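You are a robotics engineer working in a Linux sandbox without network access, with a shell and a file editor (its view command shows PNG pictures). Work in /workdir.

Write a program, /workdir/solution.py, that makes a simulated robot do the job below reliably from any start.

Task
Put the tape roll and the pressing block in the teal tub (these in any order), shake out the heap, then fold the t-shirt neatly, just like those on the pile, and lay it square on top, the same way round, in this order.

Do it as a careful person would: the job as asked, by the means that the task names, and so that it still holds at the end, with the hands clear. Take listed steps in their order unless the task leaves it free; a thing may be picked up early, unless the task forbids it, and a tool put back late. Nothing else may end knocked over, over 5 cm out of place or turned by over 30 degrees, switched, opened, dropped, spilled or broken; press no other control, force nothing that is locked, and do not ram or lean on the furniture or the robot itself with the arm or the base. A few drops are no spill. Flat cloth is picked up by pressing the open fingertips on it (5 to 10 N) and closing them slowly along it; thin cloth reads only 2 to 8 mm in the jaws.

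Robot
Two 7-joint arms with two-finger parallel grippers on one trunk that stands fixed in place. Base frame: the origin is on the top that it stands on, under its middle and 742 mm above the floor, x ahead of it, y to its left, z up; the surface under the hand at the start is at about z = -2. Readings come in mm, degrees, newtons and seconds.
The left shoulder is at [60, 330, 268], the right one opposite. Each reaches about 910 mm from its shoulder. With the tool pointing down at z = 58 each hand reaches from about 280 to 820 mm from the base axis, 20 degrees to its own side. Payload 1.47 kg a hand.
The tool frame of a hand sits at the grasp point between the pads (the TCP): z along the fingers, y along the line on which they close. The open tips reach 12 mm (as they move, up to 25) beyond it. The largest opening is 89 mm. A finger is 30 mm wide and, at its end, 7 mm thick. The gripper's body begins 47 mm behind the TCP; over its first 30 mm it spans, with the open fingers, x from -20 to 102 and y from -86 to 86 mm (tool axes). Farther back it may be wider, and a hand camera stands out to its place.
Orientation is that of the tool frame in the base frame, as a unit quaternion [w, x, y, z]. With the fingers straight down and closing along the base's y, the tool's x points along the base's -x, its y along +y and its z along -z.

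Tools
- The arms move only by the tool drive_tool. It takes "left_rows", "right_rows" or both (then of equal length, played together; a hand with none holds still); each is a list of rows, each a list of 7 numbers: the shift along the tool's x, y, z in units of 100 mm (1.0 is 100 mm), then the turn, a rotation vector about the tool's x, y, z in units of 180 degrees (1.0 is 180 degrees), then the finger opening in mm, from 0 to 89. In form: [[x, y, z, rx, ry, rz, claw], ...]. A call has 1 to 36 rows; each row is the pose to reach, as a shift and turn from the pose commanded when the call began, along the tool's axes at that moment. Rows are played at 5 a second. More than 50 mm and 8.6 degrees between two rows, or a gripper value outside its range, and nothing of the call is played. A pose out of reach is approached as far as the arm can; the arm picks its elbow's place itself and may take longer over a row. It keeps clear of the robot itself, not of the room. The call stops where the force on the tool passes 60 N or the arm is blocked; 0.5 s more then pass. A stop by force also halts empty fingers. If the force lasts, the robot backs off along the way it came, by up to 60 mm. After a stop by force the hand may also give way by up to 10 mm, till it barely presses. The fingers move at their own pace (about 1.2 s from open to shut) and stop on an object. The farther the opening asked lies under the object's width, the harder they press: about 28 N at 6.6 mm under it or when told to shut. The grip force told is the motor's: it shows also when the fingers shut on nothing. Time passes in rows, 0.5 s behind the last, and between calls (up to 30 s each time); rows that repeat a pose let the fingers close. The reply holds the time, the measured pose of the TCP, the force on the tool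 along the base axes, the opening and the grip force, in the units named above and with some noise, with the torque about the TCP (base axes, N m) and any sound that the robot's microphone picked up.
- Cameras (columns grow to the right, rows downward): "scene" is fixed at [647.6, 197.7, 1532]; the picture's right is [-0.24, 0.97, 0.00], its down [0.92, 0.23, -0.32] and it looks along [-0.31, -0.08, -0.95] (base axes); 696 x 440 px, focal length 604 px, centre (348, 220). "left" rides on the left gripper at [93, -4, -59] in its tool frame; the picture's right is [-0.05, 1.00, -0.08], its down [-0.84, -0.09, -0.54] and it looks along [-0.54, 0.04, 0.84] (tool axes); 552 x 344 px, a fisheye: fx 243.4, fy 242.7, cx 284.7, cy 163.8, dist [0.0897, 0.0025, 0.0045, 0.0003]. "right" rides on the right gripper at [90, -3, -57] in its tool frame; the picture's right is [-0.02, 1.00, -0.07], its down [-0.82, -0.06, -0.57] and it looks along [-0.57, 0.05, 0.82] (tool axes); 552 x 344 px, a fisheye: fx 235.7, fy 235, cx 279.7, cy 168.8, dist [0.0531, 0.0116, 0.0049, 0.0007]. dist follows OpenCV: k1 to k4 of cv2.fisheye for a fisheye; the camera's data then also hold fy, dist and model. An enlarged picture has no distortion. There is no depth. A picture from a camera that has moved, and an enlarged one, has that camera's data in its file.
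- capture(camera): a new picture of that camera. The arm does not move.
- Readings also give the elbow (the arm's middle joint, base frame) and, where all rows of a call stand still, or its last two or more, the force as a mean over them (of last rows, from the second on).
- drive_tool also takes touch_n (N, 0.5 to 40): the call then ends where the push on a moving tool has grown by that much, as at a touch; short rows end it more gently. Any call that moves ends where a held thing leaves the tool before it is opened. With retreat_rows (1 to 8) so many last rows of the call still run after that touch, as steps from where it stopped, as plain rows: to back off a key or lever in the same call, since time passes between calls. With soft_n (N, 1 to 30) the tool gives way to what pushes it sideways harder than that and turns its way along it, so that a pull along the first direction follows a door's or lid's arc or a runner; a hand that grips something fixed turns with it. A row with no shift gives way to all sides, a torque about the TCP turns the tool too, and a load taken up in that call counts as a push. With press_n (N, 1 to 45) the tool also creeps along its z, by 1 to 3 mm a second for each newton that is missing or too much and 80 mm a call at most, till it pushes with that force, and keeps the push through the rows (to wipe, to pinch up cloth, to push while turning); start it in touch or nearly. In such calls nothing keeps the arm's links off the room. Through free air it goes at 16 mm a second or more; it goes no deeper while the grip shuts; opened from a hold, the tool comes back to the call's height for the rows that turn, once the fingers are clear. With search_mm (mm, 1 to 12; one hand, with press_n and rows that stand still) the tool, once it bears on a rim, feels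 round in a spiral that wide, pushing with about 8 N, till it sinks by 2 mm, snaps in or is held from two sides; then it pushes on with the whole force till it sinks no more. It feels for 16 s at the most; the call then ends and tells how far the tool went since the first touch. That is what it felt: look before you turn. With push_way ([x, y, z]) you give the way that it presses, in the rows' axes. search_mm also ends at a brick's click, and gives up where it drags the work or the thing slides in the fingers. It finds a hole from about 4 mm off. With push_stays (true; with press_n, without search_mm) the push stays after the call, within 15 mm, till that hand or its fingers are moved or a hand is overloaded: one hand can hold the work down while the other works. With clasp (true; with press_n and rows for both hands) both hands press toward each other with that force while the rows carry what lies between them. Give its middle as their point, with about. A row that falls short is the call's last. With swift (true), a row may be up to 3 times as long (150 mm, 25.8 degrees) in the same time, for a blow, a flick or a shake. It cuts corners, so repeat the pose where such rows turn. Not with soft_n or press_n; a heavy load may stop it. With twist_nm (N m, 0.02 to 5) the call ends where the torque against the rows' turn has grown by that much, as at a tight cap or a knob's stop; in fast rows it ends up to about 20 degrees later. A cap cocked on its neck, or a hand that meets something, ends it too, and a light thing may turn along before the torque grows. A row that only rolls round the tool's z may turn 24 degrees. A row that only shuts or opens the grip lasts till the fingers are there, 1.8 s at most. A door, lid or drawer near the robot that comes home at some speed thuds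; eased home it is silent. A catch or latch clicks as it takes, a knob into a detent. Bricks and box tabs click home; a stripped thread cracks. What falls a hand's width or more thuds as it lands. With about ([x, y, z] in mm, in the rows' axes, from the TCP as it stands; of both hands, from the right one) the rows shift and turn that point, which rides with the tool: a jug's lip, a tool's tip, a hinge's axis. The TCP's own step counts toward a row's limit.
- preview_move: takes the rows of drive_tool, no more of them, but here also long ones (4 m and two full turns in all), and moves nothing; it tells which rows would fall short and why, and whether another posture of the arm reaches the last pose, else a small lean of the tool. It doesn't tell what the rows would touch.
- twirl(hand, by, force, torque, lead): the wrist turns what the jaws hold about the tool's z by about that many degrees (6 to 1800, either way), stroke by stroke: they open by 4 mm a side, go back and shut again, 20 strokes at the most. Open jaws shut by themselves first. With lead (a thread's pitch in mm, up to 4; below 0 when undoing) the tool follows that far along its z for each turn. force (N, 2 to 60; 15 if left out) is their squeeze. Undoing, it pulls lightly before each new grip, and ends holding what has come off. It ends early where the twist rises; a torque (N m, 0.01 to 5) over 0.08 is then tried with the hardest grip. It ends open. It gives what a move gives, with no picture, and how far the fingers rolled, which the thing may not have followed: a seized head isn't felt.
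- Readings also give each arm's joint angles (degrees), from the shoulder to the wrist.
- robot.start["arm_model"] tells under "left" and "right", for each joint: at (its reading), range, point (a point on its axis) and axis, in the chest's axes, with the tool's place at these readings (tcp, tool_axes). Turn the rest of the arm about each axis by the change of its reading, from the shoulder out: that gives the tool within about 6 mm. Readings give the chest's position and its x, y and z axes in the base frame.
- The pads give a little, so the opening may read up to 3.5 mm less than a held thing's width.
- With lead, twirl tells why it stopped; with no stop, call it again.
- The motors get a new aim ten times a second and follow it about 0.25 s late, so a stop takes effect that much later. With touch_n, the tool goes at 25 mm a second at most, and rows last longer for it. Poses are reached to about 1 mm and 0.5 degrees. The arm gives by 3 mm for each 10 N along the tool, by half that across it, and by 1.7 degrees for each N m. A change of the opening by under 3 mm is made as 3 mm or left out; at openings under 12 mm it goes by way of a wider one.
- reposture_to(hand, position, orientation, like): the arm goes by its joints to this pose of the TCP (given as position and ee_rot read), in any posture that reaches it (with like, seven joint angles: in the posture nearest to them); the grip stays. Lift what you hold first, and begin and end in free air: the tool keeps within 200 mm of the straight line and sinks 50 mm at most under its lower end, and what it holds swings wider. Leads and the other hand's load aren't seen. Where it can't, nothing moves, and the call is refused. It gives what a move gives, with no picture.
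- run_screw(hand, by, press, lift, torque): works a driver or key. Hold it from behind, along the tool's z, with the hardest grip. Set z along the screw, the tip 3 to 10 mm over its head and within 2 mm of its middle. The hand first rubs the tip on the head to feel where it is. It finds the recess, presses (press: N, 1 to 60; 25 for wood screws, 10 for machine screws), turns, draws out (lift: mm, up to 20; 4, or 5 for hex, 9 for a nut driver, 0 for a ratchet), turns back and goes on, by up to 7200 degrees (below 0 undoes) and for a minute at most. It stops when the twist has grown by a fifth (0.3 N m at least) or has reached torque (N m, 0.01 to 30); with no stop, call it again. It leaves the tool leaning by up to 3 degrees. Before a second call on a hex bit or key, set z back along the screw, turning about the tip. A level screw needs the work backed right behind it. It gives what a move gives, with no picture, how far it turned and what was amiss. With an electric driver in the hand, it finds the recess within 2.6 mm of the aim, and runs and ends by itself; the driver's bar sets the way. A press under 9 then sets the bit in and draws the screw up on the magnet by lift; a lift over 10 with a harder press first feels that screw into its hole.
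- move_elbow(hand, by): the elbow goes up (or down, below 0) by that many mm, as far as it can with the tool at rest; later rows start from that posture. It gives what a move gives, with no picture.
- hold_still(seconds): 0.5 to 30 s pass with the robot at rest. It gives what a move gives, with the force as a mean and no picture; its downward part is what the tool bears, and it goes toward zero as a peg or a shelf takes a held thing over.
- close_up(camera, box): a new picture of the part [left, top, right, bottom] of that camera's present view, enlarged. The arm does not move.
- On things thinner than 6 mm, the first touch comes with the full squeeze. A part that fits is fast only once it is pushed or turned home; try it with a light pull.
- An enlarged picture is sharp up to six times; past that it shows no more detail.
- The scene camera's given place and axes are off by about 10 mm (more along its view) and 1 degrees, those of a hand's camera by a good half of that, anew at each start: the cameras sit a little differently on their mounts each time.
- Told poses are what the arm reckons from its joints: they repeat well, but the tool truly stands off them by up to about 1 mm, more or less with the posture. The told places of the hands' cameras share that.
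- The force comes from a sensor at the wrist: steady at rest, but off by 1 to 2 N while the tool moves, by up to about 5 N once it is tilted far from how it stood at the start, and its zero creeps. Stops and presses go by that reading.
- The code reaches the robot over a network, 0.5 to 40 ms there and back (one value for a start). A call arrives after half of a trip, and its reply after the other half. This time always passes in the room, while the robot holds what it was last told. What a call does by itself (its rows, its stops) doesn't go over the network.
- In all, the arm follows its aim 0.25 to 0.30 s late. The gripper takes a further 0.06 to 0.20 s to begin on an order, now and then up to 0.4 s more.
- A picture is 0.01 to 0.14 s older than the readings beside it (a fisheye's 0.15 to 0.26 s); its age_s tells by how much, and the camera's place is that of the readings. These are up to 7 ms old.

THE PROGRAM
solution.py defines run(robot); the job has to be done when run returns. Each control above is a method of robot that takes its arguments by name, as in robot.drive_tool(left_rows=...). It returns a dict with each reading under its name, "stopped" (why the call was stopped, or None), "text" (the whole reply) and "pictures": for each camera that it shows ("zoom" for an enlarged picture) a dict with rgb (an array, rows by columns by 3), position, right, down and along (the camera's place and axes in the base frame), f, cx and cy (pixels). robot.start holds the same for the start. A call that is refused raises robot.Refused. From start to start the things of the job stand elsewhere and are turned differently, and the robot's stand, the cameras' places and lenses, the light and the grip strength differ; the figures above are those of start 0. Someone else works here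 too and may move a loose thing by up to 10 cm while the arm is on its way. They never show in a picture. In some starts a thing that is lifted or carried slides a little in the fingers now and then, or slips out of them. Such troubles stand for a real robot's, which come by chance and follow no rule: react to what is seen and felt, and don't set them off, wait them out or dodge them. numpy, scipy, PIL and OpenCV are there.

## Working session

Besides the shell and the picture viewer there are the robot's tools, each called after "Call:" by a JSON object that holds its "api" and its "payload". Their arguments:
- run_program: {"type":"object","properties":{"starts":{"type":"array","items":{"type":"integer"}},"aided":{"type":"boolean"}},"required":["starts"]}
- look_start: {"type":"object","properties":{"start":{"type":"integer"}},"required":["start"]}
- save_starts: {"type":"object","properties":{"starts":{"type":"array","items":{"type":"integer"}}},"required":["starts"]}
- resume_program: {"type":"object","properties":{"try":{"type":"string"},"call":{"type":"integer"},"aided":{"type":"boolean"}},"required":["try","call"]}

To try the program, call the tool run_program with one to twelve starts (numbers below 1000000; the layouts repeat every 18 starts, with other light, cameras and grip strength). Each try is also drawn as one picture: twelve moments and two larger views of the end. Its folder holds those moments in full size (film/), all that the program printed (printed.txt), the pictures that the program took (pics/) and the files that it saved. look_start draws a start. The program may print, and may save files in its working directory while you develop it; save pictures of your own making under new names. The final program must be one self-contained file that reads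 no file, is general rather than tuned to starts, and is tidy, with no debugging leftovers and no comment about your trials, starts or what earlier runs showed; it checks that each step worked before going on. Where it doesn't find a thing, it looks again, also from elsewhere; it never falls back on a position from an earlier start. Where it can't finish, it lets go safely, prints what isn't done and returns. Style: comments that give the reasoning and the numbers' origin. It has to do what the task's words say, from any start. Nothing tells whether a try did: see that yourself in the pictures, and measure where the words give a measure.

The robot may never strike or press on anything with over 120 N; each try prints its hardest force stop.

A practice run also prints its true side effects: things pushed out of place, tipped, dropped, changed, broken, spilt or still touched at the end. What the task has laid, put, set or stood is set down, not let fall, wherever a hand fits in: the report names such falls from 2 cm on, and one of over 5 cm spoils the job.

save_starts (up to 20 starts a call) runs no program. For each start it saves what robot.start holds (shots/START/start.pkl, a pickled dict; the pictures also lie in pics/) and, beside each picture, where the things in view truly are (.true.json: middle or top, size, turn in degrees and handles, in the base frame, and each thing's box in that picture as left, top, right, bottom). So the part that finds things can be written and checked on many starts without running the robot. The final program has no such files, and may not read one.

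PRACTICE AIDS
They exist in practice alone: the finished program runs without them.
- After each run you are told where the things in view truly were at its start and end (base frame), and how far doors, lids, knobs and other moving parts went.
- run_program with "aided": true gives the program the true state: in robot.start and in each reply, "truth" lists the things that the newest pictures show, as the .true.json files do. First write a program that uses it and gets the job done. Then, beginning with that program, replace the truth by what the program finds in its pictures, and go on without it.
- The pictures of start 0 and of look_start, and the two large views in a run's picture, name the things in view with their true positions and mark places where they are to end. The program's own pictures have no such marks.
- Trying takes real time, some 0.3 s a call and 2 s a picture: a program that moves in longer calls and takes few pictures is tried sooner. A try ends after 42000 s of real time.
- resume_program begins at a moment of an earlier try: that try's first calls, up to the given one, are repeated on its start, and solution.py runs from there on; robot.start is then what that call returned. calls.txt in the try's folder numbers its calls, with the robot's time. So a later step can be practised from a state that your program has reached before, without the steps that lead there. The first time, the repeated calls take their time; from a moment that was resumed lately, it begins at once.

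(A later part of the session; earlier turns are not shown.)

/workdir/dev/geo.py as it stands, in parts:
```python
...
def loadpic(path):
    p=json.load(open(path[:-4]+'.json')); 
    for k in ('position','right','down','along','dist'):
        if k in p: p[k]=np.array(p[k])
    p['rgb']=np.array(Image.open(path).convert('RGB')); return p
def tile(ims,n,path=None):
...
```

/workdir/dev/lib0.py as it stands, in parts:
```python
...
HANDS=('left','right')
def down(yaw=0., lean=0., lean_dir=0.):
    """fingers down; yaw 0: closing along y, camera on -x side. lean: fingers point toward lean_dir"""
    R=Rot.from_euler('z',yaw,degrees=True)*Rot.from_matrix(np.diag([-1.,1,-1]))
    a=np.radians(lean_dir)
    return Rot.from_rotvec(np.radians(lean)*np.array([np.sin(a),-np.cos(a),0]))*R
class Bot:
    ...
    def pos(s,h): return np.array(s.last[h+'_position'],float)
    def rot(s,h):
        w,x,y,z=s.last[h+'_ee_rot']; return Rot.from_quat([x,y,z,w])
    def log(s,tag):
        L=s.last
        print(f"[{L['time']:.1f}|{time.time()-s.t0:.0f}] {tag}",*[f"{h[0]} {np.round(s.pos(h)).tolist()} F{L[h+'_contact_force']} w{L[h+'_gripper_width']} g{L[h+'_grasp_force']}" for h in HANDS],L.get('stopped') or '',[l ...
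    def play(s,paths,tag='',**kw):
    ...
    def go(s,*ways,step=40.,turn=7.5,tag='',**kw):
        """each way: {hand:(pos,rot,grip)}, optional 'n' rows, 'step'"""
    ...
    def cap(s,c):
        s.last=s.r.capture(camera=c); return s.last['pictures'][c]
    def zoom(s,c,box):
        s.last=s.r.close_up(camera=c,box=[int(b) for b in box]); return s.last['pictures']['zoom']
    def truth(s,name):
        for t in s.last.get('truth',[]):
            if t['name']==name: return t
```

Call:
{"api": "run_program", "payload": {"starts": [0], "aided": true}}

```text
start 0: the program crashed; ended at 40 s after 17 calls; force stops 0; side effects: child tee is still touched; picture: runs/003_start0/film.png
truly, at the start (base frame, mm): tape roll middle [441.0, -259.0, 7.0], turned -97.0 degrees; teal tub top [356.0, -401.0, 2.0], turned 103.0 degrees; pressing block middle [417.0, -55.0, 16.0], turned -136.0 degrees; orange t-shirt middle [263.0, -34.0, 33.0], its own corners (two of the hem, then the upper outer ends) [[272.0, 9.0, -1.0], [290.0, -42.0, 0.0], [268.0, -150.0, -1.0], [207.0, 7.0, -1.0]], the middle of its top edge [261.0, -64.0, 55.0], 18% lying open; folded orange t-shirt middle [376.0, 289.0, 36.0]; folded orange t-shirt middle [371.0, 282.0, 16.0]; shirt board middle [372.0, 283.0, 2.0], turned 97.0 degrees
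truly, at the end (base frame, mm): tape roll middle [355.0, -376.0, 11.0], turned -84.0 degrees; teal tub top [356.0, -401.0, 2.0], turned 103.0 degrees; pressing block middle [365.0, -426.0, 20.0], turned -166.0 degrees; orange t-shirt middle [283.0, -49.0, 473.0], its own corners (two of the hem, then the upper outer ends) [[299.0, -30.0, 441.0], [298.0, -49.0, 448.0], [282.0, -115.0, 397.0], [238.0, -26.0, 362.0]], the middle of its top edge [279.0, -59.0, 485.0], 12% lying open; folded orange t-shirt middle [376.0, 289.0, 36.0]; folded orange t-shirt middle [371.0, 282.0, 16.0]; shirt board middle [372.0, 283.0, 2.0], turned 97.0 degrees; shirt basket middle [121.0, 562.0, 25.0], turned 0.0 degrees
long as the tool got"]
[36.8|163] pinch l [300.0, 420.0, 330.0] F[-0.7, -0.1, -0.3] w88.8 g0.0 r [284.0, -33.0, 37.0] F[-0.2, 0.2, 7.2] w14.4 g28.2  ["right joints allow a turn about the tool's z of: [290.0, -100.0]"]
[40.0|229] lift l [300.0, 420.0, 330.0] F[-0.7, 0.0, -0.3] w88.8 g0.1 r [298.0, -50.0, 517.0] F[-0.1, 0.1, -0.7] w13.9 g26.2  ["right joints allow a turn about the tool's z of: [300.0, -90.0]"]
[{'name': 'tape roll', 'centre': [355.0, -376.0, 11.0], 'size': [48.0, 48.0, 19.0], 'yaw': -84.0, 'tilt': 0, 'foot_top_z': [2.0, 20.0]}, {'name': 'teal tub', 'top': [356.0, -401.0, 2.0], 'size': [128.0, 174.0], 'yaw': 103.0}, {'name': 'pressing block', 'centre': [365.0, -426.0, 20.0], 'size': [112.0, 43.0, 36.0], 'yaw': -166.0, 'tilt': 0, 'foot_top_z': [2.0, 38.0]}, {'name': 'orange t-shirt', 'centre': [283.0, -49.0, 473.0], 'corners': [[387.0, -74.0, 452.0], [313.0, 9.0, 438.0], [200.0, -22.0, 437.0], [275.0, -119.0, 421.0]], 'top_z': 557.0, 'own_corners': [[299.0, -30.0, 441.0], [298.0, -49.0, 448.0], [282.0, -115.0, 396.0], [238.0, -26.0, 362.0]], 'lies_open': 0.12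, 'neck': [279.0, -59.0, 485.0]}, {'name': 'folded orange t-shirt', 'centre': [376.0, 289.0, 36.0], 'corners': [[499.0, 238.0, 37.0], [479.0, 376.0, 36.0], [275.0, 369.0, 42.0], [302.0, 185.0, 44.0]], 'top_z': 47.0}, {'name': 'folded orange t-shirt', 'centre': [371.0, 282.0, 16.0], 'corners': [[491.0, 226.0, 20.0], [477.0, 364.0, 18.0], [275.0, 366.0, 23.0], [293.0, 182.0, 24.0]], 'top_z': 26.0}, {'name': 'shirt board', 'centre': [372.0, 283.0, 2.0], 'size': [207.0, 275.0, 8.0], 'yaw': 97.0, 'tilt': 0, 'foot_top_z': [-2.0, 6.0]}, {'name': 'shirt basket', 'centre': [121.0, 562.0, 25.0], 'size': [307.0, 236.0, 53.0], 'yaw': 0.0, 'tilt': 0, 'foot_top_z': [-2.0, 51.0]}]
Traceback (most recent call last):
  File "solution.py", line 75, in run
    b.go({'left':([250,200,330],down(-60,40,-60))},tag='look')
    ~~~~^^^^^^^^^^^^^^^^^^^^^^^^^^^^^^^^^^^^^^^^^^^^^^^^^^^^^^
  File "solution.py", line 33, in go
    cur={h:(s.pos(h),s.rot(h),s.grip[h]) for h in hs}; paths={h:[] for h in hs}
            ~~~~~^^^
  File "solution.py", line 13, in pos
    def pos(s,h): return np.array(s.last[h+'_position'],float)
                                  ~~~~~~^^^^^^^^^^^^^^^
KeyError: 'left_position'
```

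```bash
cd /workdir; head -c 5000 runs/003*/printed.txt
```

```text
right hand would fall short: row 1 (row 1: the arm would meet the robot's body; short by 19.0 mm and 7.0 degrees; another posture of the arm reaches the last pose)
[1.8|2] park l [300.0, 420.0, 330.0] F[-0.3, 0.5, -0.2] w88.8 g0.2 r [318.0, -37.0, 369.0] F[-0.1, -0.1, 0.0] w88.8 g0.0  ["left joints allow a turn about the tool's z of: [70.0, -360.0]"]
[6.2|5] over l [300.0, 420.0, 330.0] F[-0.3, 0.4, -0.1] w88.8 g0.0 r [416.0, -55.0, 23.0] F[0.0, 0.0, -0.1] w74.9 g0.1  ["right joints allow a turn about the tool's z of: [340.0, -30.0]"]
[8.3|7] grip l [300.0, 420.0, 330.0] F[-0.3, 0.4, -0.3] w88.8 g0.0 r [417.0, -55.0, 23.0] F[-0.1, 0.0, 0.3] w42.5 g27.3  ["right joints allow a turn about the tool's z of: [340.0, -30.0]"]
[12.3|17] carry l [300.0, 420.0, 330.0] F[-0.3, 0.4, 0.0] w88.8 g0.1 r [360.0, -422.0, 44.0] F[-0.1, 0.0, -0.9] w42.5 g27.5  ["right joints allow a turn about the tool's z of: [360.0, -20.0]"]
[14.0|19] set l [300.0, 420.0, 330.0] F[-0.3, 0.3, 0.0] w88.8 g0.1 r [361.0, -422.0, 27.0] F[-0.1, -0.1, -0.2] w42.5 g27.4 stopped in row 6 (right hand): the force on the tool changed by as much as was asked; the commanded pose now lies on the row's line, as far along as the tool got ["right joints allow a turn about the tool's z of: [330.0, -20.0]", "stopped in row 6 (right hand): the force on the tool changed by as much as was asked; the commanded pose now lies on the row's line, as far along as the tool got"]
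[16.4|21] rel l [300.0, 420.0, 330.0] F[-0.3, 0.3, 0.1] w88.8 g0.1 r [360.0, -421.0, 151.0] F[-0.1, 0.3, 0.0] w54.7 g0.0  ["right joints allow a turn about the tool's z of: [360.0, -20.0]"]
[18.9|23] over l [300.0, 420.0, 330.0] F[-0.5, 0.2, 0.0] w88.8 g0.1 r [440.0, -259.0, 23.0] F[-0.5, 0.2, 0.0] w74.9 g0.0  ["right joints allow a turn about the tool's z of: [330.0, -50.0]"]
[21.0|25] grip l [300.0, 420.0, 330.0] F[-0.5, 0.2, 0.2] w88.8 g0.0 r [441.0, -259.0, 23.0] F[-0.1, 0.0, 0.3] w48.0 g27.9  ["right joints allow a turn about the tool's z of: [330.0, -50.0]"]
[23.8|29] carry l [300.0, 420.0, 330.0] F[-0.5, 0.1, -0.2] w88.8 g0.1 r [354.0, -376.0, 59.0] F[0.8, -0.4, 32.9] w48.0 g27.5  ["right joints allow a turn about the tool's z of: [360.0, -20.0]"]
[24.7|30] set l [300.0, 420.0, 330.0] F[-0.5, -0.1, -0.2] w88.8 g0.1 r [354.0, -377.0, 59.0] F[-1.1, -0.3, 3.4] w48.0 g26.8 stopped in row 2 (right hand): the force on the tool changed by as much as was asked; the commanded pose now lies on the row's line, as far along as the tool got ["right joints allow a turn about the tool's z of: [360.0, -30.0]", "stopped in row 2 (right hand): the force on the tool changed by as much as was asked; the commanded pose now lies on the row's line, as far along as the tool got"]
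[26.9|32] rel l [300.0, 420.0, 330.0] F[-0.7, 0.0, -0.4] w88.8 g0.1 r [350.0, -374.0, 150.0] F[0.0, -0.1, -0.1] w60.0 g0.0  ["right joints allow a turn about the tool's z of: [360.0, -30.0]"]
[30.0|42] heap l [300.0, 420.0, 330.0] F[-0.6, 0.0, -0.2] w88.8 g0.1 r [282.0, -33.0, 50.0] F[0.0, -0.2, 0.8] w70.1 g0.2  ["right joints allow a turn about the tool's z of: [290.0, -100.0]"]
[31.9|66] touch l [300.0, 420.0, 330.0] F[-0.6, -0.1, -0.2] w88.8 g0.1 r [283.0, -34.0, 31.0] F[0.3, -0.6, 3.4] w70.1 g0.7 stopped in row 7 (right hand): the force on the tool changed by as much as was asked; the commanded pose now lies on the row's line, as far along as the tool got ["right joints allow a turn about the tool's z of: [290.0, -100.0]", "stopped in row 7 (right hand): the force on the tool changed by as much as was asked; the commanded pose now lies on the row's line, as far along as the tool got"]
[36.8|163] pinch l [300.0, 420.0, 330.0] F[-0.7, -0.1, -0.3] w88.8 g0.0 r [284.0, -33.0, 37.0] F[-0.2, 0.2, 7.2] w14.4 g28.2  ["right joints allow a turn about the tool's z of: [290.0, -100.0]"]
[40.0|229] lift l [300.0, 420.0, 330.0] F[-0.7, 0.0, -0.3] w88.8 g0.1 r [298.0, -50.0, 517.0] F[-0.1, 0.1, -0.7] w13.9 g26.2  ["right joints allow a turn about the tool's z of: [300.0, -90.0]"]
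[{'name': 'tape roll', 'centre': [355.0, -376.0, 11.0], 'size': [48.0, 48.0, 19.0], 'yaw': -84.0, 'tilt': 0, 'foot_top_z': [2.0, 20.0]}, {'name': 'teal tub', 'top': [356.0, -401.0, 2.0], 'size': [128.0, 174.0], 'yaw': 103.0}, {'name': 'pressing block', 'centre': [365.0, -426.0, 20.0], 'size': [112.0, 43.0, 36.0], 'yaw': -166.0, 'tilt': 0, 'foot_top_z': [2.0, 38.0]}, {'name': 'orange t-shirt', 'centre': [283.0, -49.0, 473.0], 'corners': [[387.0, -74.0, 452.0], [313.0, 9.0, 438.0], [200.0, -22.0, 437.0], [275.0, -119.0, 421.0]], 'top_z': 557.0, 'own_corners': [[299.0, -30.0, 441.0], [298.0, -49.0, 448.0], [282.0, -115.0, 396.0], [238.0, -26.0, 362.0]], 'lies_open': 0.12, 'neck': [279.0, -59.0, 485.0]}, {'name': 'folded orange t-shirt', 'centre': [376.0, 289.0, 36.0], 'corners': [[499.0, 238.0, 37.0], [479.0, 376.0, 36.0], [275.0, 369.0, 42.0], [302.0, 185.0, 44.0]], 'top_z': 47.0}, {'name': 'folded orange t-shirt', 'centre': [371.0, 282.0, 16.0], 'corners': [[491.0, 226.0
```

View /workdir/runs/003_start0/film.png

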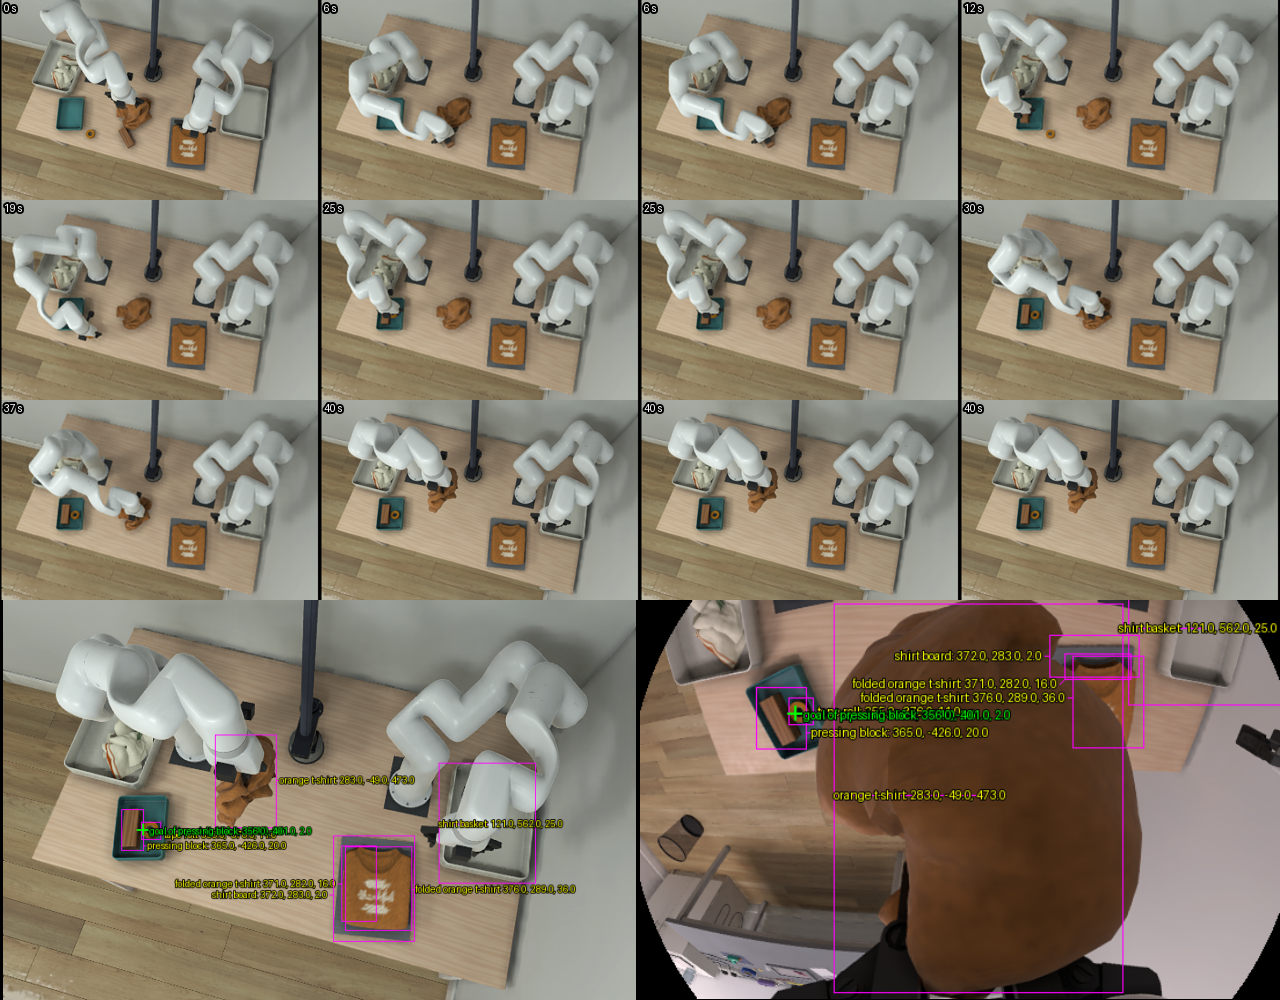

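```bash
cd /workdir/dev; python3 - <<'E'
s=open('lib0.py').read()
s=s.replace("s.last=s.r.capture(camera=c); return s.last['pictures'][c]","r=s.r.capture(camera=c); s.last={**s.last,**r}; return r['pictures'][c]")
s=s.replace("s.last=s.r.close_up(camera=c,box=[int(b) for b in box]); return s.last['pictures']['zoom']","r=s.r.close_up(camera=c,box=[int(b) for b in box]); s.last={**s.last,**r}; return r['pictures']['zoom']")
s=s.replace("('time','left_','right_','chest')","('time','left','right','chest','stopped')").replace("L.get('stopped') or ''","(L.get('stopped') or '')[:90]")
open('lib0.py','w').write(s)
E
cat > e2.py <<'E'
def run(robot):
    b=Bot(robot)
    def J(h): print('   ',b.last[h+'_joint angles'],np.round(b.rot(h).as_matrix()[:,2],2),[l for l in b.last['text'].split(chr(10)) if l.startswith(('left ','right '))])
    b.go({'left':([290,290,230],down(0)),'right':([230,-35,200],down(0))},tag='look'); J('left'); J('right')
    p=b.cap('left'); print(b.last['text'][:300])
    p=b.zoom('left',[96,40,466,270]); print({k:(v if k!='rgb' else v.shape) for k,v in p.items()}); b.log('z')
    b.cap('right'); b.zoom('right',[96,40,466,270]); b.log('z')
    b.go({'left':([380,380,330],down(90)),'right':([380,-380,330],down(-90))},tag='park'); J('left'); J('right')
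    b.cap('scene'); p=b.zoom('scene',[222,205,362,295]);  print({k:(v if k!='rgb' else v.shape) for k,v in p.items()})
    b.go({'left':([360,60,60],down(0,0))},tag='side'); J('left')
    b.zoom('left',[330,0,552,230])
    b.go({'left':([380,280,330],down(0))},tag='side'); J('left')
    b.go({'right':([330,-60,680],down(-40,70,50))},tag='high'); J('right')
    b.go({'left':([300,200,380],down(-30,57,-50))},tag='view'); J('left')
    b.cap('left')
    b.go({'left':([330,-40,200],down(-30,80,-50))},tag='hgrasp'); J('left')
    b.go({'left':([330,-40,200],down(40,80,-50))},tag='hgrasp2'); J('left')
    b.go({'left':([330,-40,200],down(130,90,-50))},tag='hgrasp3'); J('left')
    b.cap('scene')
E
cat lib0.py e2.py > ../solution.py
```

```text
(no output)
```

Call:
{"api": "run_program", "payload": {"starts": [0], "aided": true}}

```text
start 0: the program ran to its end; ended at 25 s after 18 calls; force stops 0; side effects: none; picture: runs/004_start0/film.png
truly, at the start (base frame, mm): tape roll middle [441.0, -259.0, 7.0], turned -97.0 degrees; teal tub top [356.0, -401.0, 2.0], turned 103.0 degrees; pressing block middle [417.0, -55.0, 16.0], turned -136.0 degrees; orange t-shirt middle [263.0, -34.0, 33.0], its own corners (two of the hem, then the upper outer ends) [[272.0, 9.0, -1.0], [290.0, -42.0, 0.0], [268.0, -150.0, -1.0], [207.0, 7.0, -1.0]], the middle of its top edge [261.0, -64.0, 55.0], 18% lying open; folded orange t-shirt middle [376.0, 289.0, 36.0]; folded orange t-shirt middle [371.0, 282.0, 16.0]; shirt board middle [372.0, 283.0, 2.0], turned 97.0 degrees
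truly, at the end (base frame, mm): tape roll middle [441.0, -259.0, 7.0], turned -97.0 degrees; teal tub top [356.0, -401.0, 2.0], turned 103.0 degrees; pressing block middle [417.0, -55.0, 16.0], turned -136.0 degrees; orange t-shirt middle [263.0, -34.0, 33.0], its own corners (two of the hem, then the upper outer ends) [[272.0, 9.0, -1.0], [290.0, -42.0, 0.0], [268.0, -150.0, -1.0], [207.0, 7.0, -1.0]], the middle of its top edge [261.0, -64.0, 55.0], 18% lying open; folded orange t-shirt middle [376.0, 289.0, 36.0]; folded orange t-shirt middle [371.0, 282.0, 16.0]; shirt board middle [372.0, 283.0, 2.0], turned 97.0 degrees; teal tub middle [356.0, -401.0, 17.0], turned 103.0 degrees
0.8, -11.9, 127.7, -6.0, 82.7, -92.7] [-0. -0. -1.] ["left joints allow a turn about the tool's z of: [160.0, -350.0]", "right joints allow a turn about the tool's z of: [350.0, -160.0]"]
    [9.7, -31.4, -14.2, 128.3, -7.1, 82.4, -91.7] [-0.    0.01 -1.  ] ["left joints allow a turn about the tool's z of: [160.0, -350.0]", "right joints allow a turn about the tool's z of: [350.0, -160.0]"]
{'position': array([ 647.6,  197.7, 1532. ]), 'right': array([-0.2393,  0.9709,  0.    ]), 'down': array([ 0.92  ,  0.2268, -0.3197]), 'along': array([-0.3105, -0.0765, -0.9475]), 'f': 2955.1, 'cx': 621.8, 'cy': 73.3, 'age_s': 0.11, 'rgb': (440, 696, 3)}
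[8.2|10] side l [361.0, 60.0, 59.0] F[-0.2, 0.2, 0.1] w88.8 g0.1 r [380.0, -380.0, 329.0] F[0.0, -0.1, -0.1] w88.8 g0.1  []
    [37.7, 5.5, 4.1, 142.5, -0.9, 31.9, -137.5] [ 0. -0. -1.] ["left joints allow a turn about the tool's z of: [40.0, -310.0]"]
[10.7|13] side l [380.0, 279.0, 332.0] F[-0.3, 0.1, -0.4] w88.8 g0.1 r [380.0, -380.0, 329.0] F[-0.1, 0.1, 0.0] w88.8 g0.0  []
    [25.6, -31.1, -12.5, 127.8, -6.4, 82.6, -164.3] [ 0. -0. -1.] ["left joints allow a turn about the tool's z of: [80.0, -360.0]"]
[13.7|15] high l [380.0, 279.0, 331.0] F[-0.3, -0.1, -0.3] w88.8 g0.0 r [331.0, -60.0, 681.0] F[-0.3, 0.2, 0.2] w88.8 g0.2  []
    [36.0, -45.7, 2.6, 116.2, 18.5, 41.2, -106.7] [ 0.6   0.72 -0.35] ["right joints allow a turn about the tool's z of: [310.0, -120.0]"]
[16.1|17] view l [300.0, 200.0, 380.0] F[0.2, 0.3, 0.1] w88.8 g0.0 r [331.0, -61.0, 680.0] F[-0.2, -0.1, 0.1] w88.8 g0.0  []
    [53.3, -97.3, -27.7, 167.1, -26.1, 51.7, -163.8] [ 0.54 -0.64 -0.54] ["left joints allow a turn about the tool's z of: [40.0, -360.0]"]
[18.9|20] hgrasp l [330.0, -40.0, 199.0] F[-0.3, -0.1, 0.0] w88.8 g0.1 r [331.0, -61.0, 680.0] F[-0.2, -0.3, 0.1] w88.8 g0.1  []
    [125.6, -70.0, -89.8, 164.2, -173.9, 57.6, -53.5] [ 0.64 -0.75 -0.18] ["left joints allow a turn about the tool's z of: [180.0, -240.0]"]
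[21.5|22] hgrasp2 l [330.0, -40.0, 200.0] F[-0.4, 0.0, 0.0] w88.8 g0.1 r [331.0, -61.0, 680.0] F[-0.3, -0.2, 0.0] w88.8 g0.1  []
    [124.8, -79.9, -93.6, 164.2, -175.5, 57.4, 6.2] [ 0.63 -0.76 -0.17] ["left joints allow a turn about the tool's z of: [250.0, -170.0]"]
[25.0|24] hgrasp3 l [330.0, -40.0, 200.0] F[-0.2, -0.4, 0.3] w88.8 g0.1 r [331.0, -61.0, 680.0] F[-0.3, -0.4, 0.2] w88.8 g0.0  []
    [69.4, -7.9, -12.4, 165.9, -172.0, 68.5, 175.3] [ 0.64 -0.76 -0.  ] ["left joints allow a turn about the tool's z of: [350.0, 0.0]"]
```

```bash
cd /workdir; cat runs/004*/printed.txt; ls runs/004*/pics
```

```text
[1.6|1] look l [289.0, 290.0, 229.0] F[-0.6, 0.7, 0.0] w88.8 g0.2 r [230.0, -34.0, 200.0] F[0.1, 0.0, 0.0] w88.8 g0.0  []
    [30.9, -53.1, -16.6, 156.1, -13.6, 76.3, -155.8] [ 0.  0. -1.] ["left joints allow a turn about the tool's z of: [80.0, -310.0]", "right joints allow a turn about the tool's z of: [340.0, -60.0]"]
    [48.1, -23.8, 11.2, 144.5, 5.2, 59.1, -124.3] [ 0. -0. -1.] ["left joints allow a turn about the tool's z of: [80.0, -310.0]", "right joints allow a turn about the tool's z of: [340.0, -60.0]"]
taken
{'position': array([195.7, 286.2, 287.7]), 'right': array([0.0493, 0.9952, 0.084 ]), 'down': array([ 0.8404, -0.0867,  0.5351]), 'along': array([ 0.5398,  0.0443, -0.8406]), 'f': 288.3, 'cx': 283.3, 'cy': 290.8, 'age_s': 0.227, 'rgb': (552, 552, 3)}
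[1.6|3] z l [289.0, 290.0, 229.0] F[-0.6, 0.7, 0.0] w88.8 g0.2 r [230.0, -34.0, 200.0] F[0.1, 0.0, 0.0] w88.8 g0.0  ['1.18 times; it has an f, cx and cy of its own']
[1.6|4] z l [289.0, 290.0, 229.0] F[-0.6, 0.7, 0.0] w88.8 g0.2 r [230.0, -34.0, 200.0] F[0.1, 0.0, 0.0] w88.8 g0.0  ['1.12 times; it has an f, cx and cy of its own']
[5.0|6] park l [381.0, 380.0, 331.0] F[-0.4, 0.3, -0.3] w88.8 g0.1 r [380.0, -381.0, 328.0] F[0.0, -0.3, -0.1] w88.8 g0.1  []
    [7.1, -30.8, -11.9, 127.7, -6.0, 82.7, -92.7] [-0. -0. -1.] ["left joints allow a turn about the tool's z of: [160.0, -350.0]", "right joints allow a turn about the tool's z of: [350.0, -160.0]"]
    [9.7, -31.4, -14.2, 128.3, -7.1, 82.4, -91.7] [-0.    0.01 -1.  ] ["left joints allow a turn about the tool's z of: [160.0, -350.0]", "right joints allow a turn about the tool's z of: [350.0, -160.0]"]
{'position': array([ 647.6,  197.7, 1532. ]), 'right': array([-0.2393,  0.9709,  0.    ]), 'down': array([ 0.92  ,  0.2268, -0.3197]), 'along': array([-0.3105, -0.0765, -0.9475]), 'f': 2955.1, 'cx': 621.8, 'cy': 73.3, 'age_s': 0.11, 'rgb': (440, 696, 3)}
[8.2|10] side l [361.0, 60.0, 59.0] F[-0.2, 0.2, 0.1] w88.8 g0.1 r [380.0, -380.0, 329.0] F[0.0, -0.1, -0.1] w88.8 g0.1  []
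    [37.7, 5.5, 4.1, 142.5, -0.9, 31.9, -137.5] [ 0. -0. -1.] ["left joints allow a turn about the tool's z of: [40.0, -310.0]"]
[10.7|13] side l [380.0, 279.0, 332.0] F[-0.3, 0.1, -0.4] w88.8 g0.1 r [380.0, -380.0, 329.0] F[-0.1, 0.1, 0.0] w88.8 g0.0  []
    [25.6, -31.1, -12.5, 127.8, -6.4, 82.6, -164.3] [ 0. -0. -1.] ["left joints allow a turn about the tool's z of: [80.0, -360.0]"]
[13.7|15] high l [380.0, 279.0, 331.0] F[-0.3, -0.1, -0.3] w88.8 g0.0 r [331.0, -60.0, 681.0] F[-0.3, 0.2, 0.2] w88.8 g0.2  []
    [36.0, -45.7, 2.6, 116.2, 18.5, 41.2, -106.7] [ 0.6   0.72 -0.35] ["right joints allow a turn about the tool's z of: [310.0, -120.0]"]
[16.1|17] view l [300.0, 200.0, 380.0] F[0.2, 0.3, 0.1] w88.8 g0.0 r [331.0, -61.0, 680.0] F[-0.2, -0.1, 0.1] w88.8 g0.0  []
    [53.3, -97.3, -27.7, 167.1, -26.1, 51.7, -163.8] [ 0.54 -0.64 -0.54] ["left joints allow a turn about the tool's z of: [40.0, -360.0]"]
[18.9|20] hgrasp l [330.0, -40.0, 199.0] F[-0.3, -0.1, 0.0] w88.8 g0.1 r [331.0, -61.0, 680.0] F[-0.2, -0.3, 0.1] w88.8 g0.1  []
    [125.6, -70.0, -89.8, 164.2, -173.9, 57.6, -53.5] [ 0.64 -0.75 -0.18] ["left joints allow a turn about the tool's z of: [180.0, -240.0]"]
[21.5|22] hgrasp2 l [330.0, -40.0, 200.0] F[-0.4, 0.0, 0.0] w88.8 g0.1 r [331.0, -61.0, 680.0] F[-0.3, -0.2, 0.0] w88.8 g0.1  []
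    [124.8, -79.9, -93.6, 164.2, -175.5, 57.4, 6.2] [ 0.63 -0.76 -0.17] ["left joints allow a turn about the tool's z of: [250.0, -170.0]"]
[25.0|24] hgrasp3 l [330.0, -40.0, 200.0] F[-0.2, -0.4, 0.3] w88.8 g0.1 r [331.0, -61.0, 680.0] F[-0.3, -0.4, 0.2] w88.8 g0.0  []
    [69.4, -7.9, -12.4, 165.9, -172.0, 68.5, 175.3] [ 0.64 -0.76 -0.  ] ["left joints allow a turn about the tool's z of: [350.0, 0.0]"]
000_left.json
000_left.png
000_right.json
000_right.png
000_scene.json
000_scene.png
002_left.json
002_left.png
003_zoom.json
003_zoom.png
004_right.json
004_right.png
005_zoom.json
005_zoom.png
008_scene.json
008_scene.png
009_zoom.json
009_zoom.png
011_zoom.json
011_zoom.png
017_left.json
017_left.png
022_scene.json
022_scene.png
```

```bash
cd /workdir/dev; python3 -c "
from geo import *
d='../runs/004_start0/pics/'
tile([loadpic(d+n+'.png')['rgb'] for n in ['003_zoom','005_zoom','009_zoom','011_zoom']],2,'/tmp/a.png')"
```

```text
(no output)
```

View /tmp/a.png

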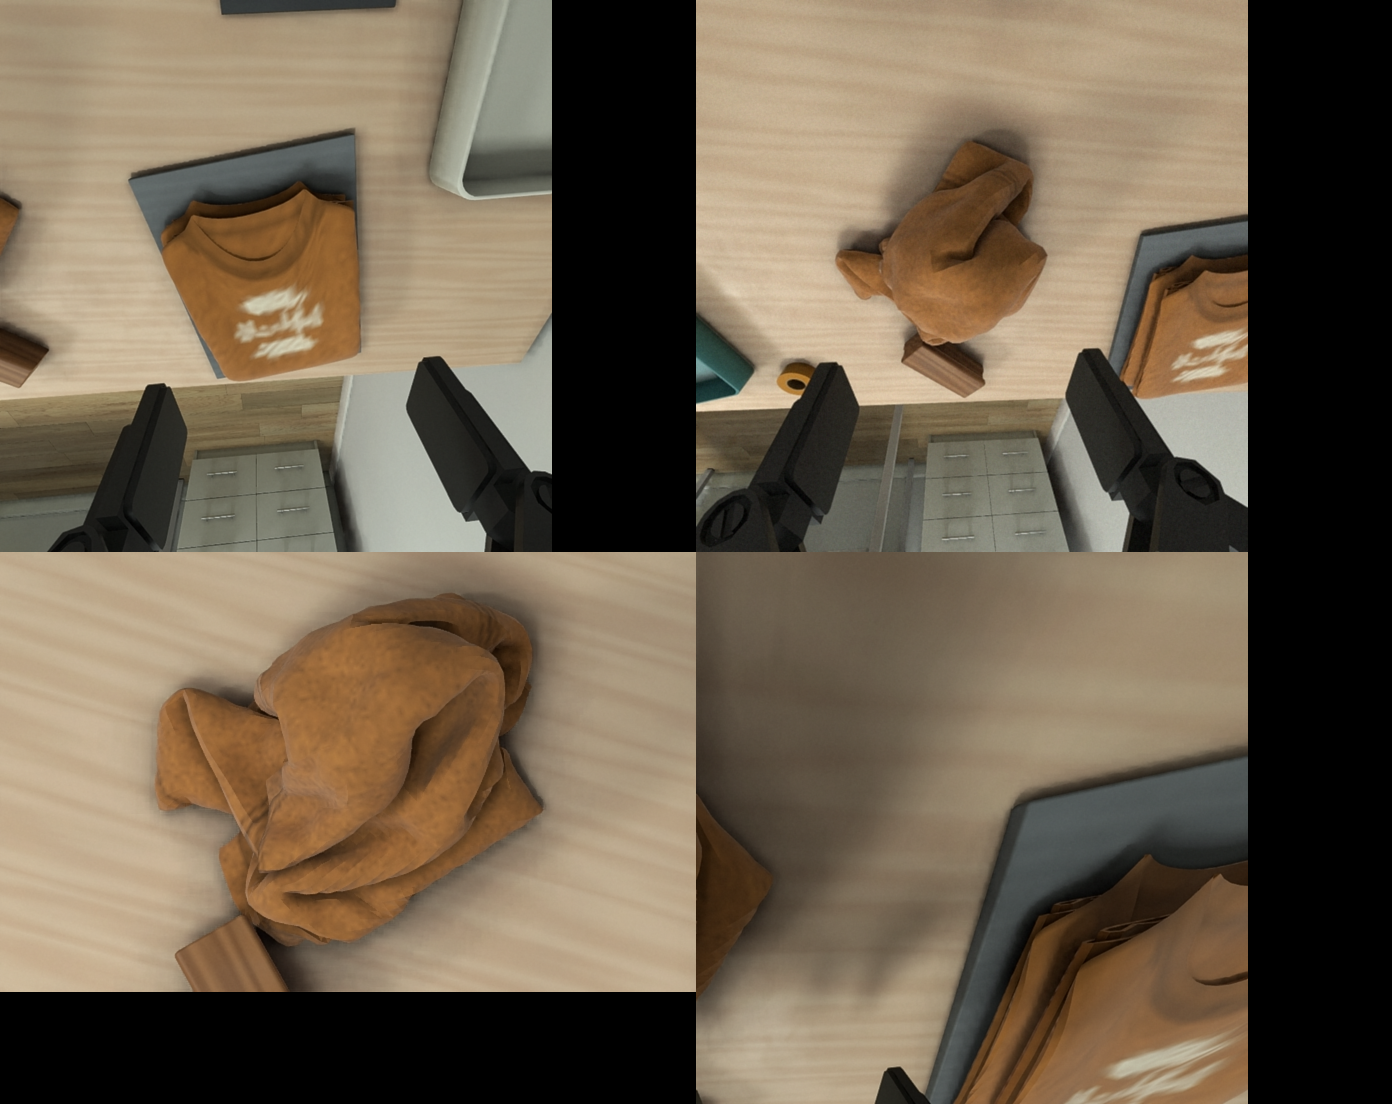

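```bash
cd /workdir/dev; cat >> lib0.py <<'E'
SIDE={'left':1,'right':-1}; OTHER={'left':'right','right':'left'}
def ext(w): return np.sqrt(55**2-(35.5-(89-w)/2)**2)-30
def yaw_for(h,close_dir,mid=60):
    """yaw that closes along close_dir (deg), within 90 of the hand's comfortable yaw"""
    m=SIDE[h]*mid
    return (close_dir-90-m+90)%180-90+m
def shirt(b,tag=''):
    t=b.truth('orange t-shirt')
    if t: print('   T',tag,str([t['own_corners'],t['neck'],t['centre'],t['top_z'],t['lies_open']]).replace('.0,',',').replace('.0]',']').replace(' ',''))
    return t
def pinch(b,targets,z0,w=55,n=7,lift=70):
    b.go({h:([*p[:2],z0+lift+ext(w)],down(y),w) for h,(p,y) in targets.items()},{h:([*p[:2],z0+12+ext(w)],) for h,(p,y) in targets.items()},step=48,turn=8.4,tag='over')
    b.go({**{h:() for h in targets},'n':4},{**{h:(None,None,0) for h in targets},'n':4,'slow':1},press_n=n,tag='pinch')
E
cat > e3.py <<'E'
def run(robot):
    b=Bot(robot)
    z0=b.truth('tape roll')['foot_top_z'][0]
    t=shirt(b); c=np.array(t['centre']); oc=np.array(t['corners'])
    C=np.array([320,c[1]*.5-20])
    k=np.argmax(np.linalg.norm((oc-c)[:,:2],axis=1)-oc[:,2]-100*(oc[:,0]>c[0]+50)); d=(oc[k]-c)[:2]; d/=np.linalg.norm(d)
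    p=oc[k][:2]-20*d
    A='right'
    view=lambda h:([330,C[1]+SIDE[h]*400,330],down(-SIDE[h]*35,35,-SIDE[h]*100),55)
    b.go({'left':view('left')},tag='view')
    pinch(b,{A:(p,yaw_for(A,np.degrees(np.arctan2(d[1],d[0]))))},z0)
    for it in range(2):
        s=SIDE[A]; B=OTHER[A]
        hi=down(s*60,35,-s*55)
        if it==0: b.go({A:([*C,640],hi)},step=48,tag='lift')
        else:
            b.go({A:([C[0],C[1]+s*100,350],down(s*60)),B:([C[0],C[1]-s*200,300],down(-s*40))},step=48,tag='swap')
            b.go({B:(None,None,55)},{A:([*C,640],hi),B:view(B)},step=48,tag='lift')
        shirt(b); b.cap(B)
        b.go(*[{A:([*C,z],)} for z in (520,640,520,640,640,640)],step=140,swift=True,tag='shake')
        b.cap(B); b.cap('scene'); t=shirt(b)
        oc=np.array(t['own_corners']); k=np.argmin(oc[:,2]); low=oc[k,2]-z0
        b.go({A:([C[0],C[1]-s*30,640-low+30],)},{A:([C[0]-20,C[1]+s*250,640-low-110],down(s*60,15,-s*55)),'step':35},step=48,tag='drag')
        b.go({B:([C[0]-60,C[1]-s*90,260],down(0))},step=48,tag='look')
        b.cap(B); b.cap('scene'); t=shirt(b)
        q=np.array(t['own_corners'][k]); d=(q-b.pos(A))[:2]; d/=np.linalg.norm(d)
        pinch(b,{B:(q[:2]-20*d,yaw_for(B,np.degrees(np.arctan2(d[1],d[0]))))},z0)
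        A=B
    b.go({h:([C[0],C[1]+SIDE[h]*200,350],down(SIDE[h]*10)) for h in HANDS},step=48,tag='both'); shirt(b)
    b.go({h:([C[0],C[1]+SIDE[h]*300,350],) for h in HANDS},step=10,touch_n=3,tag='stretch'); shirt(b)
    for c in ('left','right','scene'): b.cap(c)
    P={h:b.pos(h) for h in HANDS}
    b.go({h:([430,P[h][1]-SIDE[h]*5,300],) for h in HANDS},{h:([200,P[h][1]-SIDE[h]*5,90],) for h in HANDS},step=35,tag='lay'); shirt(b)
    b.go({h:(None,None,50) for h in HANDS},{h:([250,C[1]+SIDE[h]*250,350],down(0)) for h in HANDS},step=48,tag='rel')
    for c in ('left','right','scene'): b.cap(c)
    shirt(b)
    for i in range(3):
        b.last=robot.hold_still(seconds=1); b.log('still')
E
cat lib0.py e3.py > ../solution.py
```

```text
(no output)
```

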